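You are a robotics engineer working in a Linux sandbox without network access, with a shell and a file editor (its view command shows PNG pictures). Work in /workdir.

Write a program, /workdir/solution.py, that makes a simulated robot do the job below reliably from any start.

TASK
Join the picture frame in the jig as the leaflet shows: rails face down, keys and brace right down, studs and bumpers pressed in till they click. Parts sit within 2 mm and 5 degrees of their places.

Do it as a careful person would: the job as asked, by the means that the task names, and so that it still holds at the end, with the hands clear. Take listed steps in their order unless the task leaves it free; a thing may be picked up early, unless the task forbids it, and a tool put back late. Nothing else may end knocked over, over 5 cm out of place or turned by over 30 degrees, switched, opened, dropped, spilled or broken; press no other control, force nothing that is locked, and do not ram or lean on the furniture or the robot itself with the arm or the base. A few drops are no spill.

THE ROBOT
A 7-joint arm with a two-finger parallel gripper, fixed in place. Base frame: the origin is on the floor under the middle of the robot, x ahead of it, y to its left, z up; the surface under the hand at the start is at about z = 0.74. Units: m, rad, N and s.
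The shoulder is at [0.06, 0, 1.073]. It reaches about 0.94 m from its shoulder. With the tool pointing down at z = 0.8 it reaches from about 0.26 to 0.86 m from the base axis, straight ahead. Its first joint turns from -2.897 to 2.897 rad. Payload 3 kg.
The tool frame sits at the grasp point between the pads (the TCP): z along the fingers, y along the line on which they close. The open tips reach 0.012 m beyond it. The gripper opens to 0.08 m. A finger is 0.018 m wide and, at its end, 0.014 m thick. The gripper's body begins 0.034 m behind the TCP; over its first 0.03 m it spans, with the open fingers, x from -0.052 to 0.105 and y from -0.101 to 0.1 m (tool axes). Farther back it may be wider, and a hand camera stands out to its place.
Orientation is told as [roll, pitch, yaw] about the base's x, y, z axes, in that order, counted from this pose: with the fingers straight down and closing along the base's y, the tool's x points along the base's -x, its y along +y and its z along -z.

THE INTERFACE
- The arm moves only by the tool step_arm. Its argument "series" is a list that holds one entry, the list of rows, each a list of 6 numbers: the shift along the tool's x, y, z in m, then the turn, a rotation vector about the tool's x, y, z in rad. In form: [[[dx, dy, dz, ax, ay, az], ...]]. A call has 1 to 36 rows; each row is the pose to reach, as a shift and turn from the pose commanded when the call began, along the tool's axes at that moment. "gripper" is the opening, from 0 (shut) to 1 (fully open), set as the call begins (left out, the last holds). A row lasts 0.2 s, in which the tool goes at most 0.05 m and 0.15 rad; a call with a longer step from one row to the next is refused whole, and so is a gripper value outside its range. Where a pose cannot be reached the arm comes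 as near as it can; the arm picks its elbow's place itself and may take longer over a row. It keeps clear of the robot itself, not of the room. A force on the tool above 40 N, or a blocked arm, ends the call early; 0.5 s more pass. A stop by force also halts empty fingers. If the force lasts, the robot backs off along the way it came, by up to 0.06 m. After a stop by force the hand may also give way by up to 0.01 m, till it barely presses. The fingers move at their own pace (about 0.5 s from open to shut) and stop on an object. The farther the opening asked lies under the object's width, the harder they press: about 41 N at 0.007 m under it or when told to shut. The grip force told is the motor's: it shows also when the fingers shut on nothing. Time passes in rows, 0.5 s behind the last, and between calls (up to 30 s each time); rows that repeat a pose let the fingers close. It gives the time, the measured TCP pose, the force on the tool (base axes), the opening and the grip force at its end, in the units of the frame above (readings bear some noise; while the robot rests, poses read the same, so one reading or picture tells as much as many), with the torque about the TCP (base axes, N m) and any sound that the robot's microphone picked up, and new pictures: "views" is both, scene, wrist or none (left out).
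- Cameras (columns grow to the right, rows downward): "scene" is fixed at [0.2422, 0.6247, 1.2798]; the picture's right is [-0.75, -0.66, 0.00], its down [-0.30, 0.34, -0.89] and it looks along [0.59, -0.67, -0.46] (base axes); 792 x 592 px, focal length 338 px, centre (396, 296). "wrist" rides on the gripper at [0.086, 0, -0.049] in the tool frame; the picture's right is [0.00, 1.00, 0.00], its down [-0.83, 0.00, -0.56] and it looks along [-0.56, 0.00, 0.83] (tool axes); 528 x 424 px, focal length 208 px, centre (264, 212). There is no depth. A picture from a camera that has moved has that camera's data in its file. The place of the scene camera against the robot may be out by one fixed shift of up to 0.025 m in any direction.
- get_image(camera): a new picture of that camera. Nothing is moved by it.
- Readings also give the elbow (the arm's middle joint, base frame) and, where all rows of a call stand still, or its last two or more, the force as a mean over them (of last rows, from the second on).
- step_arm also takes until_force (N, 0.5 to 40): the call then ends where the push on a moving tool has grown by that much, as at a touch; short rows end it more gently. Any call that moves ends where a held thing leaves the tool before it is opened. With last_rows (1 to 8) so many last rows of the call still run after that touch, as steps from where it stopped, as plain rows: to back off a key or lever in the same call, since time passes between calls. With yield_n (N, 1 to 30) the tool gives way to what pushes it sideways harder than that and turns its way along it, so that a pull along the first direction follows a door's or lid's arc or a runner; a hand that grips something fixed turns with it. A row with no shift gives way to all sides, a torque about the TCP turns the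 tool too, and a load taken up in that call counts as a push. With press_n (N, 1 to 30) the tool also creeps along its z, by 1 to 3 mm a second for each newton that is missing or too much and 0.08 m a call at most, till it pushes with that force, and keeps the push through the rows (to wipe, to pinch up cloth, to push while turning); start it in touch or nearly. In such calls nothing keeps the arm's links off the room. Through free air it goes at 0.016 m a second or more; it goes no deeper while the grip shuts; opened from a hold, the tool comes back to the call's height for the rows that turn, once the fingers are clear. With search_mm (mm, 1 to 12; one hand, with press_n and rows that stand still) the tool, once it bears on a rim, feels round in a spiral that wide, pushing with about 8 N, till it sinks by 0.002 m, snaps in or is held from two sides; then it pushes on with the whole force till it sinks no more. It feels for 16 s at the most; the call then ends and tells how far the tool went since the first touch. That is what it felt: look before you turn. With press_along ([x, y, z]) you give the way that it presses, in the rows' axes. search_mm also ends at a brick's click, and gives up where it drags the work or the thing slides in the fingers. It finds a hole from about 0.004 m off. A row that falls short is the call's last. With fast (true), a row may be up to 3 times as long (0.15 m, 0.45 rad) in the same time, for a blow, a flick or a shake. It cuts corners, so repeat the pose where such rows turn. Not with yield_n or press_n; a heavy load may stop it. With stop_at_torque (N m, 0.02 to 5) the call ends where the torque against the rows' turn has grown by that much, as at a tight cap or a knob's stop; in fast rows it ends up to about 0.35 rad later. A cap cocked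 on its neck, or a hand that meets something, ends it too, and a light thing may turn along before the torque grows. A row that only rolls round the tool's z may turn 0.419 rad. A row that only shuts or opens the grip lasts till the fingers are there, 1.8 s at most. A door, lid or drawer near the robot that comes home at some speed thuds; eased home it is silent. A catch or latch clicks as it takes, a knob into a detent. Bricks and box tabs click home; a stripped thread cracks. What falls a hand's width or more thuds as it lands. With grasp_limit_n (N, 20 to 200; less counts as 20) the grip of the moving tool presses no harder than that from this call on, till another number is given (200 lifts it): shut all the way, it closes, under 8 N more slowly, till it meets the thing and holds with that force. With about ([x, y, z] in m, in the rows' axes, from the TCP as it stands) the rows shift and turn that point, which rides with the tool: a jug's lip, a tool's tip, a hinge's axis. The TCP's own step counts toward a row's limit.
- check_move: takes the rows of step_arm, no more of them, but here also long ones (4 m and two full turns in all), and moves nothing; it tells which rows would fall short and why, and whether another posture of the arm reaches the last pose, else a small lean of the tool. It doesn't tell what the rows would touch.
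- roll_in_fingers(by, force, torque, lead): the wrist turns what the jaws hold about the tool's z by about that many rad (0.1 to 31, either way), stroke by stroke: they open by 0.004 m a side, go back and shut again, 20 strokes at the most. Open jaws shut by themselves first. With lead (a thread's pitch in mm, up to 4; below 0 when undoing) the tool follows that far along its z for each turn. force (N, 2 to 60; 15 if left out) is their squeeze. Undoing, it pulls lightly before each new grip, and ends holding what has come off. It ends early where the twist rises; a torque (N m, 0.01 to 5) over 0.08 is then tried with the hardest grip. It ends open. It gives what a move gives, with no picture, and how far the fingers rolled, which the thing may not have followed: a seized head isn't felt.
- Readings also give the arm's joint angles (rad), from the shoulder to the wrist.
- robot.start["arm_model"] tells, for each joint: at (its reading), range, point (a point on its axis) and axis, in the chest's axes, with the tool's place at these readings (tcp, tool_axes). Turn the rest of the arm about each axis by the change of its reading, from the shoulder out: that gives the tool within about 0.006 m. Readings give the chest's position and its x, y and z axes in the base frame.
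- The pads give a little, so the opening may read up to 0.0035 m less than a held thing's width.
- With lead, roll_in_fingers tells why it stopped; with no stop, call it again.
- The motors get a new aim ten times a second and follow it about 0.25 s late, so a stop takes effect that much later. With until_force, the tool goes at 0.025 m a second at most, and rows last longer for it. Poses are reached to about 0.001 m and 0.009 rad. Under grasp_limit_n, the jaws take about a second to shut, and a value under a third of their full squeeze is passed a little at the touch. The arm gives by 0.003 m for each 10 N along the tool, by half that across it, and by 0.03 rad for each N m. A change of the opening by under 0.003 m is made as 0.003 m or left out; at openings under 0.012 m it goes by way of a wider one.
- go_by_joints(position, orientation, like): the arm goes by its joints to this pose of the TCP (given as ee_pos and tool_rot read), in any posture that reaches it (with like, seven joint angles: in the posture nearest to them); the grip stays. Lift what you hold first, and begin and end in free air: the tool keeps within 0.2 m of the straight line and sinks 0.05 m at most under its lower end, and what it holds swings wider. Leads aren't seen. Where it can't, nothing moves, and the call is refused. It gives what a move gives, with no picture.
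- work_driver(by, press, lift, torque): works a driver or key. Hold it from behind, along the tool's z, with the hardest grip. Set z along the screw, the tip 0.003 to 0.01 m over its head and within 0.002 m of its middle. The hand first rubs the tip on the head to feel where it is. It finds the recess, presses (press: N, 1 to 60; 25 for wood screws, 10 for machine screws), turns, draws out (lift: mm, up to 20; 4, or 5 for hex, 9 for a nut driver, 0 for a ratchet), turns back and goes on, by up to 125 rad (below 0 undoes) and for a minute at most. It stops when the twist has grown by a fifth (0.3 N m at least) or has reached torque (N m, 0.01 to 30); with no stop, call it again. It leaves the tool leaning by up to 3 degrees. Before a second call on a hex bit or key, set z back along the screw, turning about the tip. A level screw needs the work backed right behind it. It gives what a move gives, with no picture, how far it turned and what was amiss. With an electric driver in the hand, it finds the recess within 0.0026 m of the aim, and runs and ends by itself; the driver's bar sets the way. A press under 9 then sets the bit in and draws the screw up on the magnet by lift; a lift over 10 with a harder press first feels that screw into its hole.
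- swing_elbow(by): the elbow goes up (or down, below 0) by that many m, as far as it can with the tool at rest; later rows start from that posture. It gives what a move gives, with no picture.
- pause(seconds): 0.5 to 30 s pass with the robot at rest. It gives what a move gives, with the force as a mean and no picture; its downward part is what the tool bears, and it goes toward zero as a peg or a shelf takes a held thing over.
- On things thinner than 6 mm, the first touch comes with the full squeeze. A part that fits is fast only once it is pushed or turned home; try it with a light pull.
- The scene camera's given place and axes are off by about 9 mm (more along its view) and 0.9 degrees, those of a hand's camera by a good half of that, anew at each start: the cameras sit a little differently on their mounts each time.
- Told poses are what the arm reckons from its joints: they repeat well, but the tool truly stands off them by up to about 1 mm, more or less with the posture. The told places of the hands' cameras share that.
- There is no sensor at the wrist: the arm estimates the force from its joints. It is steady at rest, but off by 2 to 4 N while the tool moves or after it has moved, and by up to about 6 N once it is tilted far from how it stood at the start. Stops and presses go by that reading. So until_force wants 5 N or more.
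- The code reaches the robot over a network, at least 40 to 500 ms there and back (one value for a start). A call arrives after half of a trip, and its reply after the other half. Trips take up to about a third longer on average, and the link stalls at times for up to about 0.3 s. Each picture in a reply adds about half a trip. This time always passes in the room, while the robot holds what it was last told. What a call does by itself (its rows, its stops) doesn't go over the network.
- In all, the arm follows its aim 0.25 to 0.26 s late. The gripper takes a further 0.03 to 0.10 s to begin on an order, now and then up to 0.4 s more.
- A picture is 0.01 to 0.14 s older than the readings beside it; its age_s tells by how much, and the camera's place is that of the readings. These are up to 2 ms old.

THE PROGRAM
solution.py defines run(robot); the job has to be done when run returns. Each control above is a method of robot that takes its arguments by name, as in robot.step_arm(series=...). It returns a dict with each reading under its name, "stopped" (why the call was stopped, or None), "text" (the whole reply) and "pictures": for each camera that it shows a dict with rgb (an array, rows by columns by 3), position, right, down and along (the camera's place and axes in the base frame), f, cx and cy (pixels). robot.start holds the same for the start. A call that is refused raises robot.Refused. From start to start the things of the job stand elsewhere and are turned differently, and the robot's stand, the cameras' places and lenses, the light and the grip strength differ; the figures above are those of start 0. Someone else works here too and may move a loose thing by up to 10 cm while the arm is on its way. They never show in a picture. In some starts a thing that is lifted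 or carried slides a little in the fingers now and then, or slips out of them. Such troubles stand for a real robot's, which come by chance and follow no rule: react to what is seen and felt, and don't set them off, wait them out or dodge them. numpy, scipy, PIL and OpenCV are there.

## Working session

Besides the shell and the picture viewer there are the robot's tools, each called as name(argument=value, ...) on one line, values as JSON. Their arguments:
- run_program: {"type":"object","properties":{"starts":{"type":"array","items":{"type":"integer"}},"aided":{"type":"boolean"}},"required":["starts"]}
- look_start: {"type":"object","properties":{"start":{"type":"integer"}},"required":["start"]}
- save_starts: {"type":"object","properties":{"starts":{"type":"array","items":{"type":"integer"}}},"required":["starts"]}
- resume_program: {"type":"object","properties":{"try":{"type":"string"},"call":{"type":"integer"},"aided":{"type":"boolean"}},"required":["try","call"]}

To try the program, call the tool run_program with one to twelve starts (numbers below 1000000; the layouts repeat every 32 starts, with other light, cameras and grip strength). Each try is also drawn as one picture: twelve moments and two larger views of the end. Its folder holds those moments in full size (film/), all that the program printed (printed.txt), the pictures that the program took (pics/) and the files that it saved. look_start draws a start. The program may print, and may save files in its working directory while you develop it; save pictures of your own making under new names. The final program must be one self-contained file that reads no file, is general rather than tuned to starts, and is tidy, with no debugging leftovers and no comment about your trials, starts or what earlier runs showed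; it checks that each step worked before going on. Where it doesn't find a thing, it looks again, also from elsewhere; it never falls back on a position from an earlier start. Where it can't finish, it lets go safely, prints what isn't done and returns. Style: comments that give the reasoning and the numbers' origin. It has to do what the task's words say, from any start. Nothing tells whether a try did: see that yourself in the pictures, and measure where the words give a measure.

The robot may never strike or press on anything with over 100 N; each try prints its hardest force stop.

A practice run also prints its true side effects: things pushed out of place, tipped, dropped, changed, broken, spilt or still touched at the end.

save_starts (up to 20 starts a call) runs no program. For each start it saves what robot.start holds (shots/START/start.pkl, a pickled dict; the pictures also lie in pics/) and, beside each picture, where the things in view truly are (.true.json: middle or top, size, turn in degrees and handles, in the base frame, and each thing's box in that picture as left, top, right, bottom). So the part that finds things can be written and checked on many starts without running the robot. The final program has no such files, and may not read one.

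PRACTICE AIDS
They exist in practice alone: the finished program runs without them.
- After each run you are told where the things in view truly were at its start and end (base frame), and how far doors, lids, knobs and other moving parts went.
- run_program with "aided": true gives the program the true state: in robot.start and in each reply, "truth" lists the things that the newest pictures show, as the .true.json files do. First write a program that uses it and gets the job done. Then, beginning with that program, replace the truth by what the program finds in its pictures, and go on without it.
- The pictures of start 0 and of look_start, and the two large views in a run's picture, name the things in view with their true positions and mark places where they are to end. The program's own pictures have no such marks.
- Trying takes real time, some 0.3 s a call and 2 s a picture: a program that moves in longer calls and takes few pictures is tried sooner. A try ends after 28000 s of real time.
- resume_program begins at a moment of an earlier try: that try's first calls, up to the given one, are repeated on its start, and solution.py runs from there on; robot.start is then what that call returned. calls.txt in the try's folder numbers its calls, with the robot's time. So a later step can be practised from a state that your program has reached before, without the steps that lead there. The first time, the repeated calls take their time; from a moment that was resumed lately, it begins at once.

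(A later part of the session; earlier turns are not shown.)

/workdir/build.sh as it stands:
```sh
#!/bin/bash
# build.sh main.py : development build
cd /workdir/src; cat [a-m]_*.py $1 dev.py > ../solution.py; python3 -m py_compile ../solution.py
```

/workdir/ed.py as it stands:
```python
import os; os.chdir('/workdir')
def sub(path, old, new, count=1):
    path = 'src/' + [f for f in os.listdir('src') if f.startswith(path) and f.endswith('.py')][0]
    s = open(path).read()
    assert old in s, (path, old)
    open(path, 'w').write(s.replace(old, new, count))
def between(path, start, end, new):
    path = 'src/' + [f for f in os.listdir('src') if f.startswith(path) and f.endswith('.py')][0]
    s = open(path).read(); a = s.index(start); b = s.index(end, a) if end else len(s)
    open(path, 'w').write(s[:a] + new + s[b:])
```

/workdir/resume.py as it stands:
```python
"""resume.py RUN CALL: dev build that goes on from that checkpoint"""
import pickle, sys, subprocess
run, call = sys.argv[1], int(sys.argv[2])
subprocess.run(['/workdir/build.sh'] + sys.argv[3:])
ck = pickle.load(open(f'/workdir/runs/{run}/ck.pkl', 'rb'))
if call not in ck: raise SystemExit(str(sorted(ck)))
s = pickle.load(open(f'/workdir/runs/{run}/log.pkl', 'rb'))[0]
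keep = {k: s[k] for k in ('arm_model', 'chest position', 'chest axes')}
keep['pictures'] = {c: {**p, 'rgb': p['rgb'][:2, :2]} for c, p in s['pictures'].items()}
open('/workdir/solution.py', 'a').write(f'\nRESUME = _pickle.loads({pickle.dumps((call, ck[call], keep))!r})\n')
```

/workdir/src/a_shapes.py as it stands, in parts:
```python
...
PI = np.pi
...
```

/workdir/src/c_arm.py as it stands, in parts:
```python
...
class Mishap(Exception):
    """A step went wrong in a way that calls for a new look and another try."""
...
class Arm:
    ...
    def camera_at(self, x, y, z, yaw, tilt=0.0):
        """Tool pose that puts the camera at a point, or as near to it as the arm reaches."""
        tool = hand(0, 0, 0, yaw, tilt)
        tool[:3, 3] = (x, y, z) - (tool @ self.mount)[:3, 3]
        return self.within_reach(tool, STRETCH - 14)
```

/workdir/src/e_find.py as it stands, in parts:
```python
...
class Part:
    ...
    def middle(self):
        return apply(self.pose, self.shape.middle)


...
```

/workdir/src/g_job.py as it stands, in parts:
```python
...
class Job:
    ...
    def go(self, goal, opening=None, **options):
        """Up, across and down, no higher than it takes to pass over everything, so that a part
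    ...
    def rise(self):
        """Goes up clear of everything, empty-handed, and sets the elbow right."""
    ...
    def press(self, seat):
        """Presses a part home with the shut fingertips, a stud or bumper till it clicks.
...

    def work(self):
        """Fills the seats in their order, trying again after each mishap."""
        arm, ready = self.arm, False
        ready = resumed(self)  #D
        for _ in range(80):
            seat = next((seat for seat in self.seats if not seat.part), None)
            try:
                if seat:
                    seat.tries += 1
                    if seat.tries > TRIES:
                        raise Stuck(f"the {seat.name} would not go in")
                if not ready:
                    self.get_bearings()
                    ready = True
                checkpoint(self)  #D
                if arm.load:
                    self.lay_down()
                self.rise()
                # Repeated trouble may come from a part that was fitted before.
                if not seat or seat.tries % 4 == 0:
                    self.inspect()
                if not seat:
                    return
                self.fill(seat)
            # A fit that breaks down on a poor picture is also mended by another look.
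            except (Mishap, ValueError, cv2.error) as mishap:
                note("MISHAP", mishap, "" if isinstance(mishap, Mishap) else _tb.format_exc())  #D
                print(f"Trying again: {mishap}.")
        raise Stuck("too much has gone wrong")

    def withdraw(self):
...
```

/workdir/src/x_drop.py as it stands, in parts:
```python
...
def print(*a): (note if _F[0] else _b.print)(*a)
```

run_program(starts=[164,176,177,178,179,180,181,182], aided=true)

```text
start 164: the program ran to its end; ended at 559 s after 264 calls; force stops 0; side effects: none; picture: runs/045_start164/film.png
truly, at the start (base frame, m): bottom rail middle [0.25, 0.775, 0.759], turned 45.0 degrees; plain rail middle [0.303, 0.722, 0.759], turned 45.0 degrees; short rail middle [0.399, 0.705, 0.759], turned -126.0 degrees; short rail middle [0.706, 0.39, 0.759], turned 45.0 degrees; dovetail key middle [0.725, 0.138, 0.768], turned -45.0 degrees; dovetail key middle [0.76, 0.174, 0.768], turned -45.0 degrees; dovetail key middle [0.795, 0.209, 0.768], turned -45.0 degrees; dovetail key middle [0.831, 0.244, 0.768], turned -45.0 degrees; pine brace middle [0.86, 0.317, 0.756], turned 78.0 degrees; hanging stud middle [0.573, 0.281, 0.757], turned 79.0 degrees; rubber bumper middle [0.259, 0.552, 0.759], turned -69.0 degrees; hanging stud middle [0.697, 0.178, 0.757], turned 115.0 degrees; rubber bumper middle [0.343, 0.465, 0.759], turned 28.0 degrees; corner jig middle [0.52, 0.478, 0.759], turned -45.0 degrees; green work board middle [0.534, 0.492, 0.751], turned -45.0 degrees
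truly, at the end (base frame, m): bottom rail middle [0.47, 0.429, 0.771], turned -45.0 degrees; plain rail middle [0.569, 0.526, 0.771], turned 135.0 degrees; short rail middle [0.449, 0.548, 0.771], turned -135.0 degrees; short rail middle [0.59, 0.407, 0.771], turned 45.0 degrees; dovetail key middle [0.498, 0.596, 0.775], turned -3.0 degrees; dovetail key middle [0.641, 0.456, 0.786], turned -96.0 degrees; pine brace middle [0.52, 0.478, 0.775], turned -45.0 degrees; rubber bumper middle [0.259, 0.552, 0.759], turned -69.0 degrees; rubber bumper middle [0.343, 0.465, 0.759], turned 28.0 degrees; corner jig middle [0.52, 0.478, 0.759], turned -45.0 degrees; green work board middle [0.534, 0.492, 0.751], turned -45.0 degrees; joining leaflet middle [0.724, 0.682, 0.873], turned -45.0 degrees
Giving up: enough.  Not done: stud, stud, bumper, bumper

start 176: the program ran to its end; ended at 477 s after 213 calls; force stops 0; side effects: none; picture: runs/045_start176/film.png
truly, at the start (base frame, m): bottom rail middle [0.215, 0.81, 0.759], turned 45.0 degrees; plain rail middle [0.268, 0.757, 0.759], turned 45.0 degrees; short rail middle [0.349, 0.733, 0.759], turned 45.0 degrees; short rail middle [0.671, 0.425, 0.759], turned 45.0 degrees; dovetail key middle [0.689, 0.173, 0.768], turned -45.0 degrees; dovetail key middle [0.725, 0.209, 0.768], turned -45.0 degrees; dovetail key middle [0.76, 0.244, 0.768], turned -45.0 degrees; dovetail key middle [0.795, 0.279, 0.768], turned -45.0 degrees; pine brace middle [0.735, 0.361, 0.756], turned -45.0 degrees; hanging stud middle [0.548, 0.247, 0.757], turned 66.0 degrees; rubber bumper middle [0.194, 0.569, 0.75], turned -113.0 degrees; hanging stud middle [0.646, 0.156, 0.757], turned 176.0 degrees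; rubber bumper middle [0.277, 0.502, 0.75], turned 39.0 degrees; corner jig middle [0.484, 0.513, 0.759], turned -45.0 degrees; green work board middle [0.499, 0.527, 0.751], turned -45.0 degrees
truly, at the end (base frame, m): bottom rail middle [0.436, 0.463, 0.771], turned -45.0 degrees; plain rail middle [0.534, 0.561, 0.771], turned 135.0 degrees; short rail middle [0.414, 0.582, 0.771], turned -135.0 degrees; short rail middle [0.555, 0.443, 0.771], turned 45.0 degrees; dovetail key middle [0.366, 0.533, 0.775], turned -90.0 degrees; dovetail key middle [0.463, 0.631, 0.775], turned 1.0 degrees; dovetail key middle [0.604, 0.491, 0.775], turned -90.0 degrees; pine brace middle [0.484, 0.512, 0.775], turned -45.0 degrees; hanging stud middle [0.548, 0.247, 0.757], turned 66.0 degrees; rubber bumper middle [0.194, 0.569, 0.75], turned -113.0 degrees; hanging stud middle [0.646, 0.156, 0.757], turned 176.0 degrees; rubber bumper middle [0.277, 0.502, 0.75], turned 39.0 degrees; corner jig middle [0.484, 0.513, 0.759], turned -45.0 degrees; green work board middle [0.499, 0.527, 0.751], turned -45.0 degrees; joining leaflet middle [0.689, 0.718, 0.873], turned -45.0 degrees
Trying again: the bottom rail is not where it was.
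Giving up: enough.  Not done: stud, stud, bumper, bumper

start 177: the program ran to its end; ended at 416 s after 211 calls; force stops 0; side effects: none; picture: runs/045_start177/film.png
truly, at the start (base frame, m): bottom rail middle [0.18, 0.846, 0.759], turned 45.0 degrees; plain rail middle [0.233, 0.793, 0.759], turned 45.0 degrees; short rail middle [0.314, 0.768, 0.759], turned 45.0 degrees; short rail middle [0.636, 0.46, 0.759], turned 45.0 degrees; dovetail key middle [0.654, 0.209, 0.768], turned -45.0 degrees; dovetail key middle [0.689, 0.244, 0.768], turned -45.0 degrees; dovetail key middle [0.725, 0.279, 0.768], turned -45.0 degrees; dovetail key middle [0.76, 0.315, 0.768], turned -45.0 degrees; pine brace middle [0.732, 0.424, 0.756], turned -57.0 degrees; hanging stud middle [0.516, 0.306, 0.757], turned -111.0 degrees; hanging stud middle [0.596, 0.318, 0.757], turned -21.0 degrees
truly, at the end (base frame, m): bottom rail middle [0.4, 0.5, 0.771], turned -45.0 degrees; plain rail middle [0.499, 0.597, 0.771], turned 135.0 degrees; short rail middle [0.379, 0.618, 0.771], turned -135.0 degrees; short rail middle [0.519, 0.478, 0.771], turned 45.0 degrees; dovetail key middle [0.428, 0.667, 0.775], turned 0.0 degrees; dovetail key middle [0.568, 0.527, 0.775], turned -91.0 degrees; pine brace middle [0.449, 0.548, 0.775], turned -45.0 degrees; hanging stud middle [0.516, 0.306, 0.757], turned -111.0 degrees; corner jig middle [0.449, 0.548, 0.759], turned -45.0 degrees; green work board middle [0.463, 0.562, 0.751], turned -45.0 degrees; joining leaflet middle [0.654, 0.753, 0.873], turned -45.0 degrees
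Giving up: enough.  Not done: stud, stud, bumper, bumper

start 178: the program ran to its end; ended at 466 s after 212 calls; force stops 0; side effects: none; picture: runs/045_start178/film.png
truly, at the start (base frame, m): bottom rail middle [0.693, 0.273, 0.759], turned -9.0 degrees; plain rail middle [0.675, 0.196, 0.759], turned 0.0 degrees; short rail middle [0.715, 0.121, 0.759], turned 0.0 degrees; short rail middle [0.725, -0.324, 0.759], turned 0.0 degrees; dovetail key middle [0.56, -0.515, 0.768], turned -90.0 degrees; dovetail key middle [0.61, -0.515, 0.768], turned -90.0 degrees; dovetail key middle [0.66, -0.515, 0.768], turned -90.0 degrees; dovetail key middle [0.71, -0.515, 0.768], turned -90.0 degrees; pine brace middle [0.725, -0.415, 0.756], turned -90.0 degrees; hanging stud middle [0.489, -0.29, 0.748], turned 152.0 degrees; rubber bumper middle [0.482, 0.08, 0.75], turned 72.0 degrees; hanging stud middle [0.585, -0.423, 0.757], turned 42.0 degrees; rubber bumper middle [0.569, 0.055, 0.759], turned -120.0 degrees
truly, at the end (base frame, m): bottom rail middle [0.586, -0.129, 0.771], turned -90.0 degrees; plain rail middle [0.724, -0.129, 0.771], turned 90.0 degrees; short rail middle [0.655, -0.031, 0.771], turned -180.0 degrees; short rail middle [0.655, -0.229, 0.771], turned 0.0 degrees; dovetail key middle [0.724, -0.03, 0.775], turned -45.0 degrees; dovetail key middle [0.724, -0.228, 0.775], turned 45.0 degrees; pine brace middle [0.655, -0.129, 0.775], turned -90.0 degrees; hanging stud middle [0.489, -0.29, 0.748], turned 152.0 degrees; rubber bumper middle [0.482, 0.08, 0.75], turned 72.0 degrees; rubber bumper middle [0.569, 0.055, 0.759], turned -120.0 degrees; corner jig middle [0.655, -0.13, 0.759], turned -90.0 degrees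; green work board middle [0.675, -0.13, 0.751], turned -90.0 degrees; joining leaflet middle [0.945, -0.13, 0.873], turned -90.0 degrees
Giving up: enough.  Not done: stud, stud, bumper, bumper

start 179: the program ran to its end; ended at 409 s after 204 calls; force stops 0; side effects: none; picture: runs/045_start179/film.png
truly, at the start (base frame, m): bottom rail middle [0.675, 0.471, 0.759], turned 0.0 degrees; plain rail middle [0.675, 0.396, 0.759], turned 0.0 degrees; short rail middle [0.715, 0.321, 0.759], turned 0.0 degrees; short rail middle [0.725, -0.124, 0.759], turned 0.0 degrees; dovetail key middle [0.56, -0.315, 0.768], turned -90.0 degrees; dovetail key middle [0.61, -0.315, 0.768], turned -90.0 degrees; dovetail key middle [0.66, -0.315, 0.768], turned -90.0 degrees; dovetail key middle [0.71, -0.315, 0.768], turned -90.0 degrees; pine brace middle [0.756, -0.213, 0.756], turned 134.0 degrees; hanging stud middle [0.529, -0.142, 0.757], turned -10.0 degrees; rubber bumper middle [0.506, 0.3, 0.75], turned 99.0 degrees; hanging stud middle [0.569, -0.229, 0.757], turned -148.0 degrees; rubber bumper middle [0.485, 0.253, 0.75], turned -52.0 degrees; corner jig middle [0.655, 0.07, 0.759], turned -90.0 degrees; green work board middle [0.675, 0.07, 0.751], turned -90.0 degrees
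truly, at the end (base frame, m): bottom rail middle [0.586, 0.07, 0.771], turned -90.0 degrees; plain rail middle [0.724, 0.07, 0.771], turned 90.0 degrees; short rail middle [0.656, 0.169, 0.771], turned 180.0 degrees; short rail middle [0.656, -0.029, 0.771], turned 0.0 degrees; dovetail key middle [0.724, 0.169, 0.775], turned -45.0 degrees; dovetail key middle [0.725, -0.029, 0.775], turned -136.0 degrees; pine brace middle [0.655, 0.07, 0.775], turned 90.0 degrees; hanging stud middle [0.529, -0.142, 0.757], turned -10.0 degrees; rubber bumper middle [0.506, 0.3, 0.75], turned 99.0 degrees; rubber bumper middle [0.485, 0.253, 0.75], turned -52.0 degrees; corner jig middle [0.655, 0.07, 0.759], turned -90.0 degrees; green work board middle [0.675, 0.07, 0.751], turned -90.0 degrees; joining leaflet middle [0.945, 0.07, 0.873], turned -90.0 degrees
Giving up: enough.  Not done: stud, stud, bumper, bumper

start 180: the program ran to its end; ended at 434 s after 192 calls; force stops 0; side effects: none; picture: runs/045_start180/film.png
truly, at the start (base frame, m): bottom rail middle [0.212, 0.77, 0.759], turned -159.0 degrees; plain rail middle [0.303, 0.722, 0.759], turned 45.0 degrees; short rail middle [0.384, 0.697, 0.759], turned 45.0 degrees; short rail middle [0.706, 0.39, 0.759], turned 45.0 degrees; dovetail key middle [0.725, 0.138, 0.768], turned -45.0 degrees; dovetail key middle [0.76, 0.174, 0.768], turned -45.0 degrees; dovetail key middle [0.795, 0.209, 0.768], turned -45.0 degrees; dovetail key middle [0.831, 0.244, 0.768], turned -45.0 degrees; pine brace middle [0.771, 0.326, 0.756], turned -45.0 degrees; hanging stud middle [0.498, 0.242, 0.748], turned 129.0 degrees; rubber bumper middle [0.249, 0.574, 0.759], turned 154.0 degrees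; hanging stud middle [0.622, 0.194, 0.757], turned 172.0 degrees; rubber bumper middle [0.271, 0.474, 0.75], turned -108.0 degrees; corner jig middle [0.52, 0.478, 0.759], turned -45.0 degrees; green work board middle [0.534, 0.492, 0.751], turned -45.0 degrees
truly, at the end (base frame, m): bottom rail middle [0.471, 0.428, 0.771], turned -45.0 degrees; plain rail middle [0.569, 0.527, 0.771], turned 135.0 degrees; short rail middle [0.45, 0.548, 0.771], turned -135.0 degrees; short rail middle [0.59, 0.408, 0.771], turned 45.0 degrees; dovetail key middle [0.541, 0.359, 0.775], turned 1.0 degrees; dovetail key middle [0.401, 0.498, 0.775], turned -90.0 degrees; dovetail key middle [0.499, 0.597, 0.775], turned 0.0 degrees; dovetail key middle [0.639, 0.456, 0.775], turned -90.0 degrees; pine brace middle [0.52, 0.478, 0.775], turned -45.0 degrees; hanging stud middle [0.498, 0.242, 0.748], turned 129.0 degrees; rubber bumper middle [0.249, 0.574, 0.759], turned 154.0 degrees; rubber bumper middle [0.271, 0.474, 0.75], turned -108.0 degrees; corner jig middle [0.52, 0.478, 0.759], turned -45.0 degrees; green work board middle [0.534, 0.492, 0.751], turned -45.0 degrees; joining leaflet middle [0.724, 0.682, 0.873], turned -45.0 degrees
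Trying again: the brace is not where it was.
Giving up: enough.  Not done: stud, stud, bumper, bumper

start 181: the program ran to its end; ended at 495 s after 201 calls; force stops 0; side effects: none; picture: runs/045_start181/film.png
truly, at the start (base frame, m): bottom rail middle [0.629, 0.443, 0.759], turned -157.0 degrees; plain rail middle [0.625, 0.346, 0.759], turned 0.0 degrees; short rail middle [0.665, 0.271, 0.759], turned 0.0 degrees; short rail middle [0.675, -0.174, 0.759], turned 0.0 degrees; dovetail key middle [0.51, -0.365, 0.768], turned -90.0 degrees; dovetail key middle [0.56, -0.365, 0.768], turned -90.0 degrees; dovetail key middle [0.61, -0.365, 0.768], turned -90.0 degrees; dovetail key middle [0.66, -0.365, 0.768], turned -90.0 degrees; pine brace middle [0.675, -0.265, 0.756], turned -90.0 degrees; hanging stud middle [0.408, -0.239, 0.748], turned -42.0 degrees; rubber bumper middle [0.48, 0.298, 0.758], turned -84.0 degrees; hanging stud middle [0.426, -0.311, 0.748], turned -125.0 degrees; rubber bumper middle [0.432, 0.246, 0.75], turned 115.0 degrees; corner jig middle [0.605, 0.02, 0.759], turned -90.0 degrees; green work board middle [0.625, 0.02, 0.751], turned -90.0 degrees
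truly, at the end (base frame, m): bottom rail middle [0.536, 0.02, 0.771], turned -90.0 degrees; plain rail middle [0.674, 0.02, 0.771], turned 90.0 degrees; short rail middle [0.605, 0.119, 0.771], turned 180.0 degrees; short rail middle [0.605, -0.079, 0.771], turned 0.0 degrees; dovetail key middle [0.674, 0.119, 0.775], turned -45.0 degrees; dovetail key middle [0.674, -0.079, 0.775], turned -135.0 degrees; pine brace middle [0.606, 0.02, 0.775], turned -90.0 degrees; hanging stud middle [0.408, -0.239, 0.748], turned -42.0 degrees; rubber bumper middle [0.48, 0.298, 0.758], turned -84.0 degrees; hanging stud middle [0.426, -0.311, 0.748], turned -125.0 degrees; rubber bumper middle [0.432, 0.246, 0.75], turned 115.0 degrees; corner jig middle [0.605, 0.02, 0.759], turned -90.0 degrees; green work board middle [0.625, 0.02, 0.751], turned -90.0 degrees; joining leaflet middle [0.895, 0.02, 0.873], turned -90.0 degrees
Giving up: enough.  Not done: stud, stud, bumper, bumper

start 182: the program ran to its end; ended at 479 s after 218 calls; force stops 0; side effects: none; picture: runs/045_start182/film.png
truly, at the start (base frame, m): bottom rail middle [0.675, 0.321, 0.759], turned 0.0 degrees; plain rail middle [0.675, 0.246, 0.759], turned 0.0 degrees; short rail middle [0.715, 0.171, 0.759], turned 0.0 degrees; short rail middle [0.725, -0.274, 0.759], turned 0.0 degrees; dovetail key middle [0.56, -0.465, 0.768], turned -90.0 degrees; dovetail key middle [0.61, -0.465, 0.768], turned -90.0 degrees; dovetail key middle [0.66, -0.465, 0.768], turned -90.0 degrees; dovetail key middle [0.71, -0.465, 0.768], turned -90.0 degrees; pine brace middle [0.725, -0.365, 0.756], turned -90.0 degrees; hanging stud middle [0.486, -0.305, 0.748], turned -149.0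 degrees; rubber bumper middle [0.538, 0.094, 0.759], turned 5.0 degrees; hanging stud middle [0.522, -0.448, 0.757], turned 65.0 degrees; rubber bumper middle [0.502, 0.037, 0.75], turned -106.0 degrees; corner jig middle [0.655, -0.08, 0.759], turned -90.0 degrees; green work board middle [0.675, -0.08, 0.751], turned -90.0 degrees
truly, at the end (base frame, m): bottom rail middle [0.587, -0.08, 0.771], turned -90.0 degrees; plain rail middle [0.725, -0.08, 0.771], turned 90.0 degrees; short rail middle [0.655, 0.019, 0.771], turned -180.0 degrees; short rail middle [0.655, -0.18, 0.771], turned 0.0 degrees; dovetail key middle [0.725, 0.019, 0.775], turned -45.0 degrees; dovetail key middle [0.724, -0.179, 0.775], turned 45.0 degrees; pine brace middle [0.656, -0.08, 0.775], turned -90.0 degrees; hanging stud middle [0.486, -0.305, 0.748], turned -149.0 degrees; rubber bumper middle [0.538, 0.094, 0.759], turned 5.0 degrees; hanging stud middle [0.522, -0.448, 0.757], turned 65.0 degrees; rubber bumper middle [0.502, 0.037, 0.75], turned -106.0 degrees; corner jig middle [0.655, -0.08, 0.759], turned -90.0 degrees; green work board middle [0.675, -0.08, 0.751], turned -90.0 degrees; joining leaflet middle [0.945, -0.08, 0.873], turned -90.0 degrees
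Giving up: enough.  Not done: stud, stud, bumper, bumper
```

```bash
cd /workdir && for d in runs/045_*; do echo $d; grep "hold brace\|WEDGE\|RUBBED\|SEATED brace\|Error" $d/notes.txt | cut -c1-110 | awk '/hold brace/{h=$0;next}{if(h)print h; h=""; print}'; done
```

```text
runs/045_start164
#175 hold brace direct [36.94  0.   17.02] yaw 144.77 tilt 14.29 open 36.00 cost 5.66
#193 WEDGE -1 2.19 14 9.91
#202 WEDGE -1 2.33 14 11.15
#211 WEDGE -1 2.28 14 11.25
#217 WEDGE -1 2.29 14 11.21
#226 WEDGE -1 1.87 14 11.01
#235 WEDGE 1 -2.79 14 0.11
#242 WEDGE -1 -2.36 14 10.94
#251 WEDGE -1 -2.93 14 11.39
#263 SEATED brace [ 0.47 -0.4   0.02] [-0.   -0.   -0.44] 1.00
runs/045_start176
#185 hold brace direct [0.  0.  5.5] yaw 17.04 tilt 0.09 open 36.00 cost 0.80
#201 WEDGE 1 -2.47 14 6.11
#207 RUBBED [46.46 34.32] -0.75
#212 SEATED brace [-0.23 -0.85  0.01] [-0.  0. -0.] 1.00
runs/045_start177
#179 hold brace direct [-20.    0.    5.5] yaw 0.74 tilt 0.00 open 36.00 cost 1.34
#199 WEDGE 1 2.07 14 6.90
#205 RUBBED [46.43 34.38] -0.23
#210 SEATED brace [ 0.01 -0.06  0.01] [ 0.   -0.   -0.12] 1.00
runs/045_start178
#181 hold brace direct [-10.    0.    5.5] yaw 32.36 tilt 0.01 open 36.00 cost 1.09
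#200 WEDGE -1 -2.75 14 4.13
#206 RUBBED [34.58 46.65] -0.30
#211 SEATED brace [-0.12  0.91  0.02] [-0.   -0.   -0.01] 1.00
runs/045_start179
#174 hold brace direct [0.  0.  5.5] yaw 61.49 tilt -0.08 open 36.00 cost 0.92
#192 WEDGE 1 2.65 14 5.90
#198 RUBBED [46.36 34.58] -0.51
#203 SEATED brace [-0.25 -0.22  0.02] [-0.   -0.   -0.01] 1.00
runs/045_start180
#175 hold brace direct [-0.   0.   5.5] yaw 25.44 tilt -0.07 open 36.00 cost 0.82
#191 SEATED brace [ 0.03 -0.36  0.01] [ 0.   -0.    0.35] 1.00
runs/045_start181
#172 hold brace direct [-0.   0.   5.5] yaw 23.41 tilt 0.06 open 36.00 cost 0.82
#189 WEDGE -1 -2.05 14 6.03
#195 RUBBED [34.07 46.16] -0.51
#200 SEATED brace [ 0.89 -0.35  0.02] [-0.   -0.   -0.06] 1.00
runs/045_start182
#177 hold brace direct [0.  0.  5.5] yaw 28.98 tilt 0.05 open 36.00 cost 0.83
#197 WEDGE -1 -2.56 14 11.59
#206 WEDGE -1 2.80 14 5.28
#212 RUBBED [33.89 46.33] -0.56
#217 SEATED brace [ 1.3  -0.36  0.02] [-0.   -0.    0.03] 1.00
```

```bash
cd /workdir && python3 - <<'E'
from ed import *
sub('g_', '''    def work(self):
        """Fills the seats in their order, trying again after each mishap."""
        arm, ready = self.arm, False
''', '''    def feel_keys(self):
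        """A key that was drawn up when a rail got lifted looks the same from above, so all are felt."""
        for seat in self.seats:
            if seat.name == "key" and not self.press(seat):
                seat.part, seat.in_doubt, self.lost_at = None, True, seat.spot
                raise Mishap("a key is not right down")

    def work(self):
        """Fills the seats in their order, trying again after each mishap."""
        arm, ready, shaken = self.arm, False, False
''')
sub('g_', '''                self.rise()
                # Repeated trouble''', '''                self.rise()
                if shaken and not seat:
                    self.feel_keys()
                    shaken = False
                # Repeated trouble''')
sub('g_', '''                print(f"Trying again: {mishap}.")
''', '''                print(f"Trying again: {mishap}.")
                shaken |= any(seat.part for seat in self.seats if seat.name == "key")
''')
E
cat > src/x_once.py <<'E'

_fill = Job.fill
_once = []
def fill(self, seat):
    if not _once:
        _once.append(1); raise Mishap("forced")
    _fill(self, seat)
Job.fill = fill
E
grep checkpoint runs/045_start164/notes.txt | tail -1; python3 resume.py 045_start164 263 x_once.py
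```

```text
#263 checkpoint
```

resume_program(try="045_start164", call=263, aided=true)

```text
start 164: the program ran to its end; ended at 995 s after 193 calls; force stops 0; side effects: none; picture: runs/046_start164/film.png
truly, at the start (base frame, m): bottom rail middle [0.25, 0.775, 0.759], turned 45.0 degrees; plain rail middle [0.303, 0.722, 0.759], turned 45.0 degrees; short rail middle [0.399, 0.705, 0.759], turned -126.0 degrees; short rail middle [0.706, 0.39, 0.759], turned 45.0 degrees; dovetail key middle [0.725, 0.138, 0.768], turned -45.0 degrees; dovetail key middle [0.76, 0.174, 0.768], turned -45.0 degrees; dovetail key middle [0.795, 0.209, 0.768], turned -45.0 degrees; dovetail key middle [0.831, 0.244, 0.768], turned -45.0 degrees; pine brace middle [0.86, 0.317, 0.756], turned 78.0 degrees; hanging stud middle [0.573, 0.281, 0.757], turned 79.0 degrees; rubber bumper middle [0.259, 0.552, 0.759], turned -69.0 degrees; hanging stud middle [0.697, 0.178, 0.757], turned 115.0 degrees; rubber bumper middle [0.343, 0.465, 0.759], turned 28.0 degrees; corner jig middle [0.52, 0.478, 0.759], turned -45.0 degrees; green work board middle [0.534, 0.492, 0.751], turned -45.0 degrees
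truly, at the end (base frame, m): bottom rail middle [0.471, 0.429, 0.771], turned -45.0 degrees; plain rail middle [0.568, 0.527, 0.771], turned 135.0 degrees; short rail middle [0.45, 0.548, 0.771], turned -135.0 degrees; short rail middle [0.589, 0.408, 0.771], turned 45.0 degrees; dovetail key middle [0.541, 0.359, 0.775], turned 0.0 degrees; dovetail key middle [0.401, 0.499, 0.775], turned -90.0 degrees; dovetail key middle [0.498, 0.597, 0.775], turned -1.0 degrees; dovetail key middle [0.638, 0.457, 0.775], turned -90.0 degrees; pine brace middle [0.519, 0.478, 0.775], turned -45.0 degrees; hanging stud middle [0.448, 0.55, 0.786], turned 127.0 degrees; rubber bumper middle [0.513, 0.383, 0.784], turned -70.0 degrees; hanging stud middle [0.591, 0.406, 0.786], turned -55.0 degrees; rubber bumper middle [0.425, 0.471, 0.784], turned 28.0 degrees; corner jig middle [0.52, 0.478, 0.759], turned -45.0 degrees; green work board middle [0.534, 0.492, 0.751], turned -45.0 degrees; joining leaflet middle [0.724, 0.682, 0.873], turned -45.0 degrees
Trying again: forced.
Trying again: a key is not right down.
```

```bash
cd /workdir && tail -70 runs/046_start164/notes.txt | grep -v "   run" | cut -c1-200
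```

```text
#426   rail short rail [ 0.32 -1.23] -3.45 1.00 28
#426 SEATED key [0. 0. 0.] 0.20
#426   held [0.8  0.83 0.83] 0
#426 in hand key 1.00 [-0. -0. -0.] [-0. -0.  0.] [TRUE [-1.3  1.   1.2] tilt 0 vs 1]
#426   place [-0.34  0.93] [0.8  1.27]
#428   hover 2.50 0.92
#429   hover 0 0.78
#430   hover 0 0.57
#431   hover 0 0.36
#432   hover 0 0.85
#434 searched -2.38 [-1.58 -1.45] stopped in row 3: it sank and bears agai
#434 left key -2.38 [2.17 0.08] []
#438 touch -0.08
#440   jig [1.13 2.41] 0.59 0.91 32
#441   jig [0.25 0.43] -0.37 0.81 91
#441 SEATED key [0. 0. 0.] 1.00
#441 checkpoint
#443 touch -0.52
#446 touch -0.20
#449 touch -0.28
#452 touch -0.50
#455   jig [-0.05  0.4 ] 0.14 1.00 59
#455 SEATED bottom rail [ 0.16  0.14 -0.04] [-0.    0.    0.03] 0.83
#455 SEATED plain rail [ 0.32 -0.05  0.02] [-0.   0.  -0.2] 0.97
#455 SEATED short rail [ 0.17 -0.1   0.04] [-0.    0.    0.09] 0.92
#455 SEATED short rail [-0.77  0.23  0.  ] [ 0.  -0.   0.3] 0.84
#455 SEATED key [0. 0. 0.] 1.00
#455 SEATED key [0. 0. 0.] 1.00
#455 SEATED key [0. 0. 0.] 1.00
#455 SEATED key [0. 0. 0.] 1.00
#455 SEATED brace [0.37 0.23 0.01] [-0.   -0.    0.33] 1.00
#455   fit stu 0.78 1.0,
#455 SEATED stud [ 0.19  0.02 -0.02] [-0.01 -0.    0.  ] 0.78
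#455   fit stu 0.85 1.0,
#455 SEATED stud [-0.52 -0.91 -0.01] [ 0.    0.01 -0.  ] 0.85
#455   fit bum 0.92 1.0,
#455 SEATED bumper [ 0.55  0.01 -0.07] [-0. -0. -0.] 0.92
#455   fit bum 0.89 1.0,
#455 SEATED bumper [-0.11 -0.11 -0.07] [0. 0. 0.] 0.89
#456 cpu 19.41
```

```bash
cd /workdir && for r in 169 170; do ls runs/040_start$r/pics | grep wrist.png | tail -4 | tr '\n' ' '; done; python3 - <<'E'
import cv2,glob,numpy as np
rows=[]
for r in (169,170):
    f=sorted(glob.glob(f'/workdir/runs/040_start{r}/pics/*wrist.png'))[-3:]
    rows.append(np.hstack([cv2.imread(x) for x in f]))
cv2.imwrite('/tmp/m.png',np.vstack(rows))
E
```

```text
355_wrist.png 356_wrist.png 357_wrist.png 358_wrist.png 338_wrist.png 339_wrist.png 340_wrist.png 341_wrist.png 
```

View /tmp/m.png

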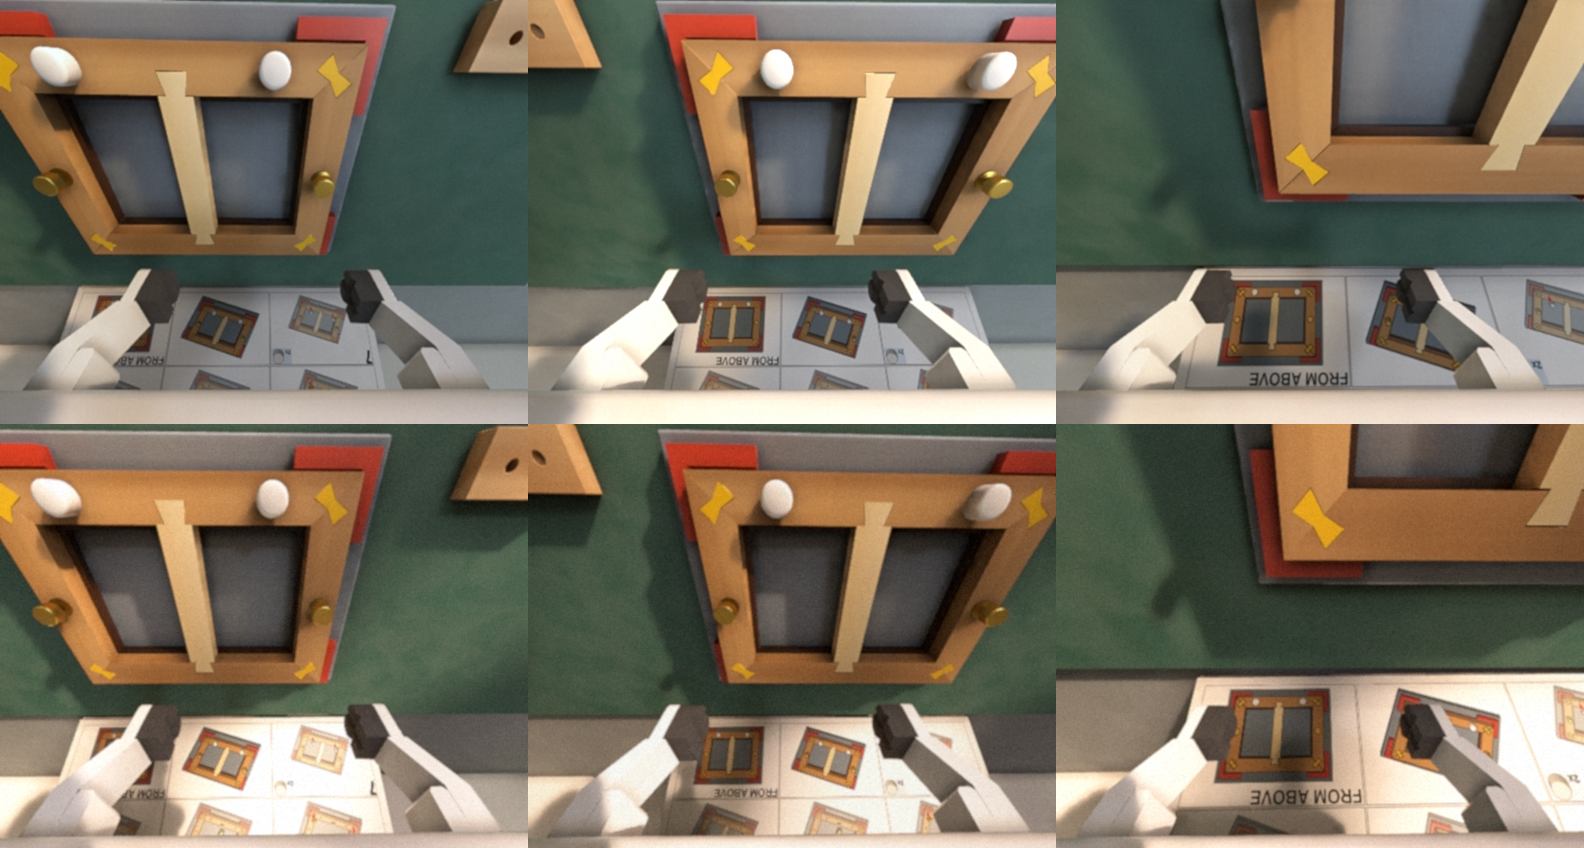

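```bash
cd /workdir && python3 - <<'E'
from ed import *
sub('g_', '''                if not seat:
                    return
                self.fill(seat)
''', '''                if not seat:
                    # The hand ends well clear of both the frame and the leaflet.
                    self.go(arm.camera_at(*self.jig.middle[:2] - (0, 65), 220, PI / 2))
                    return
                self.fill(seat)
''')
E
rm -rf src_bak_v3; cp -r src src_bak_v3; python3 final.py
```

```text
undefined set()
2221 lines; over 110: []
```

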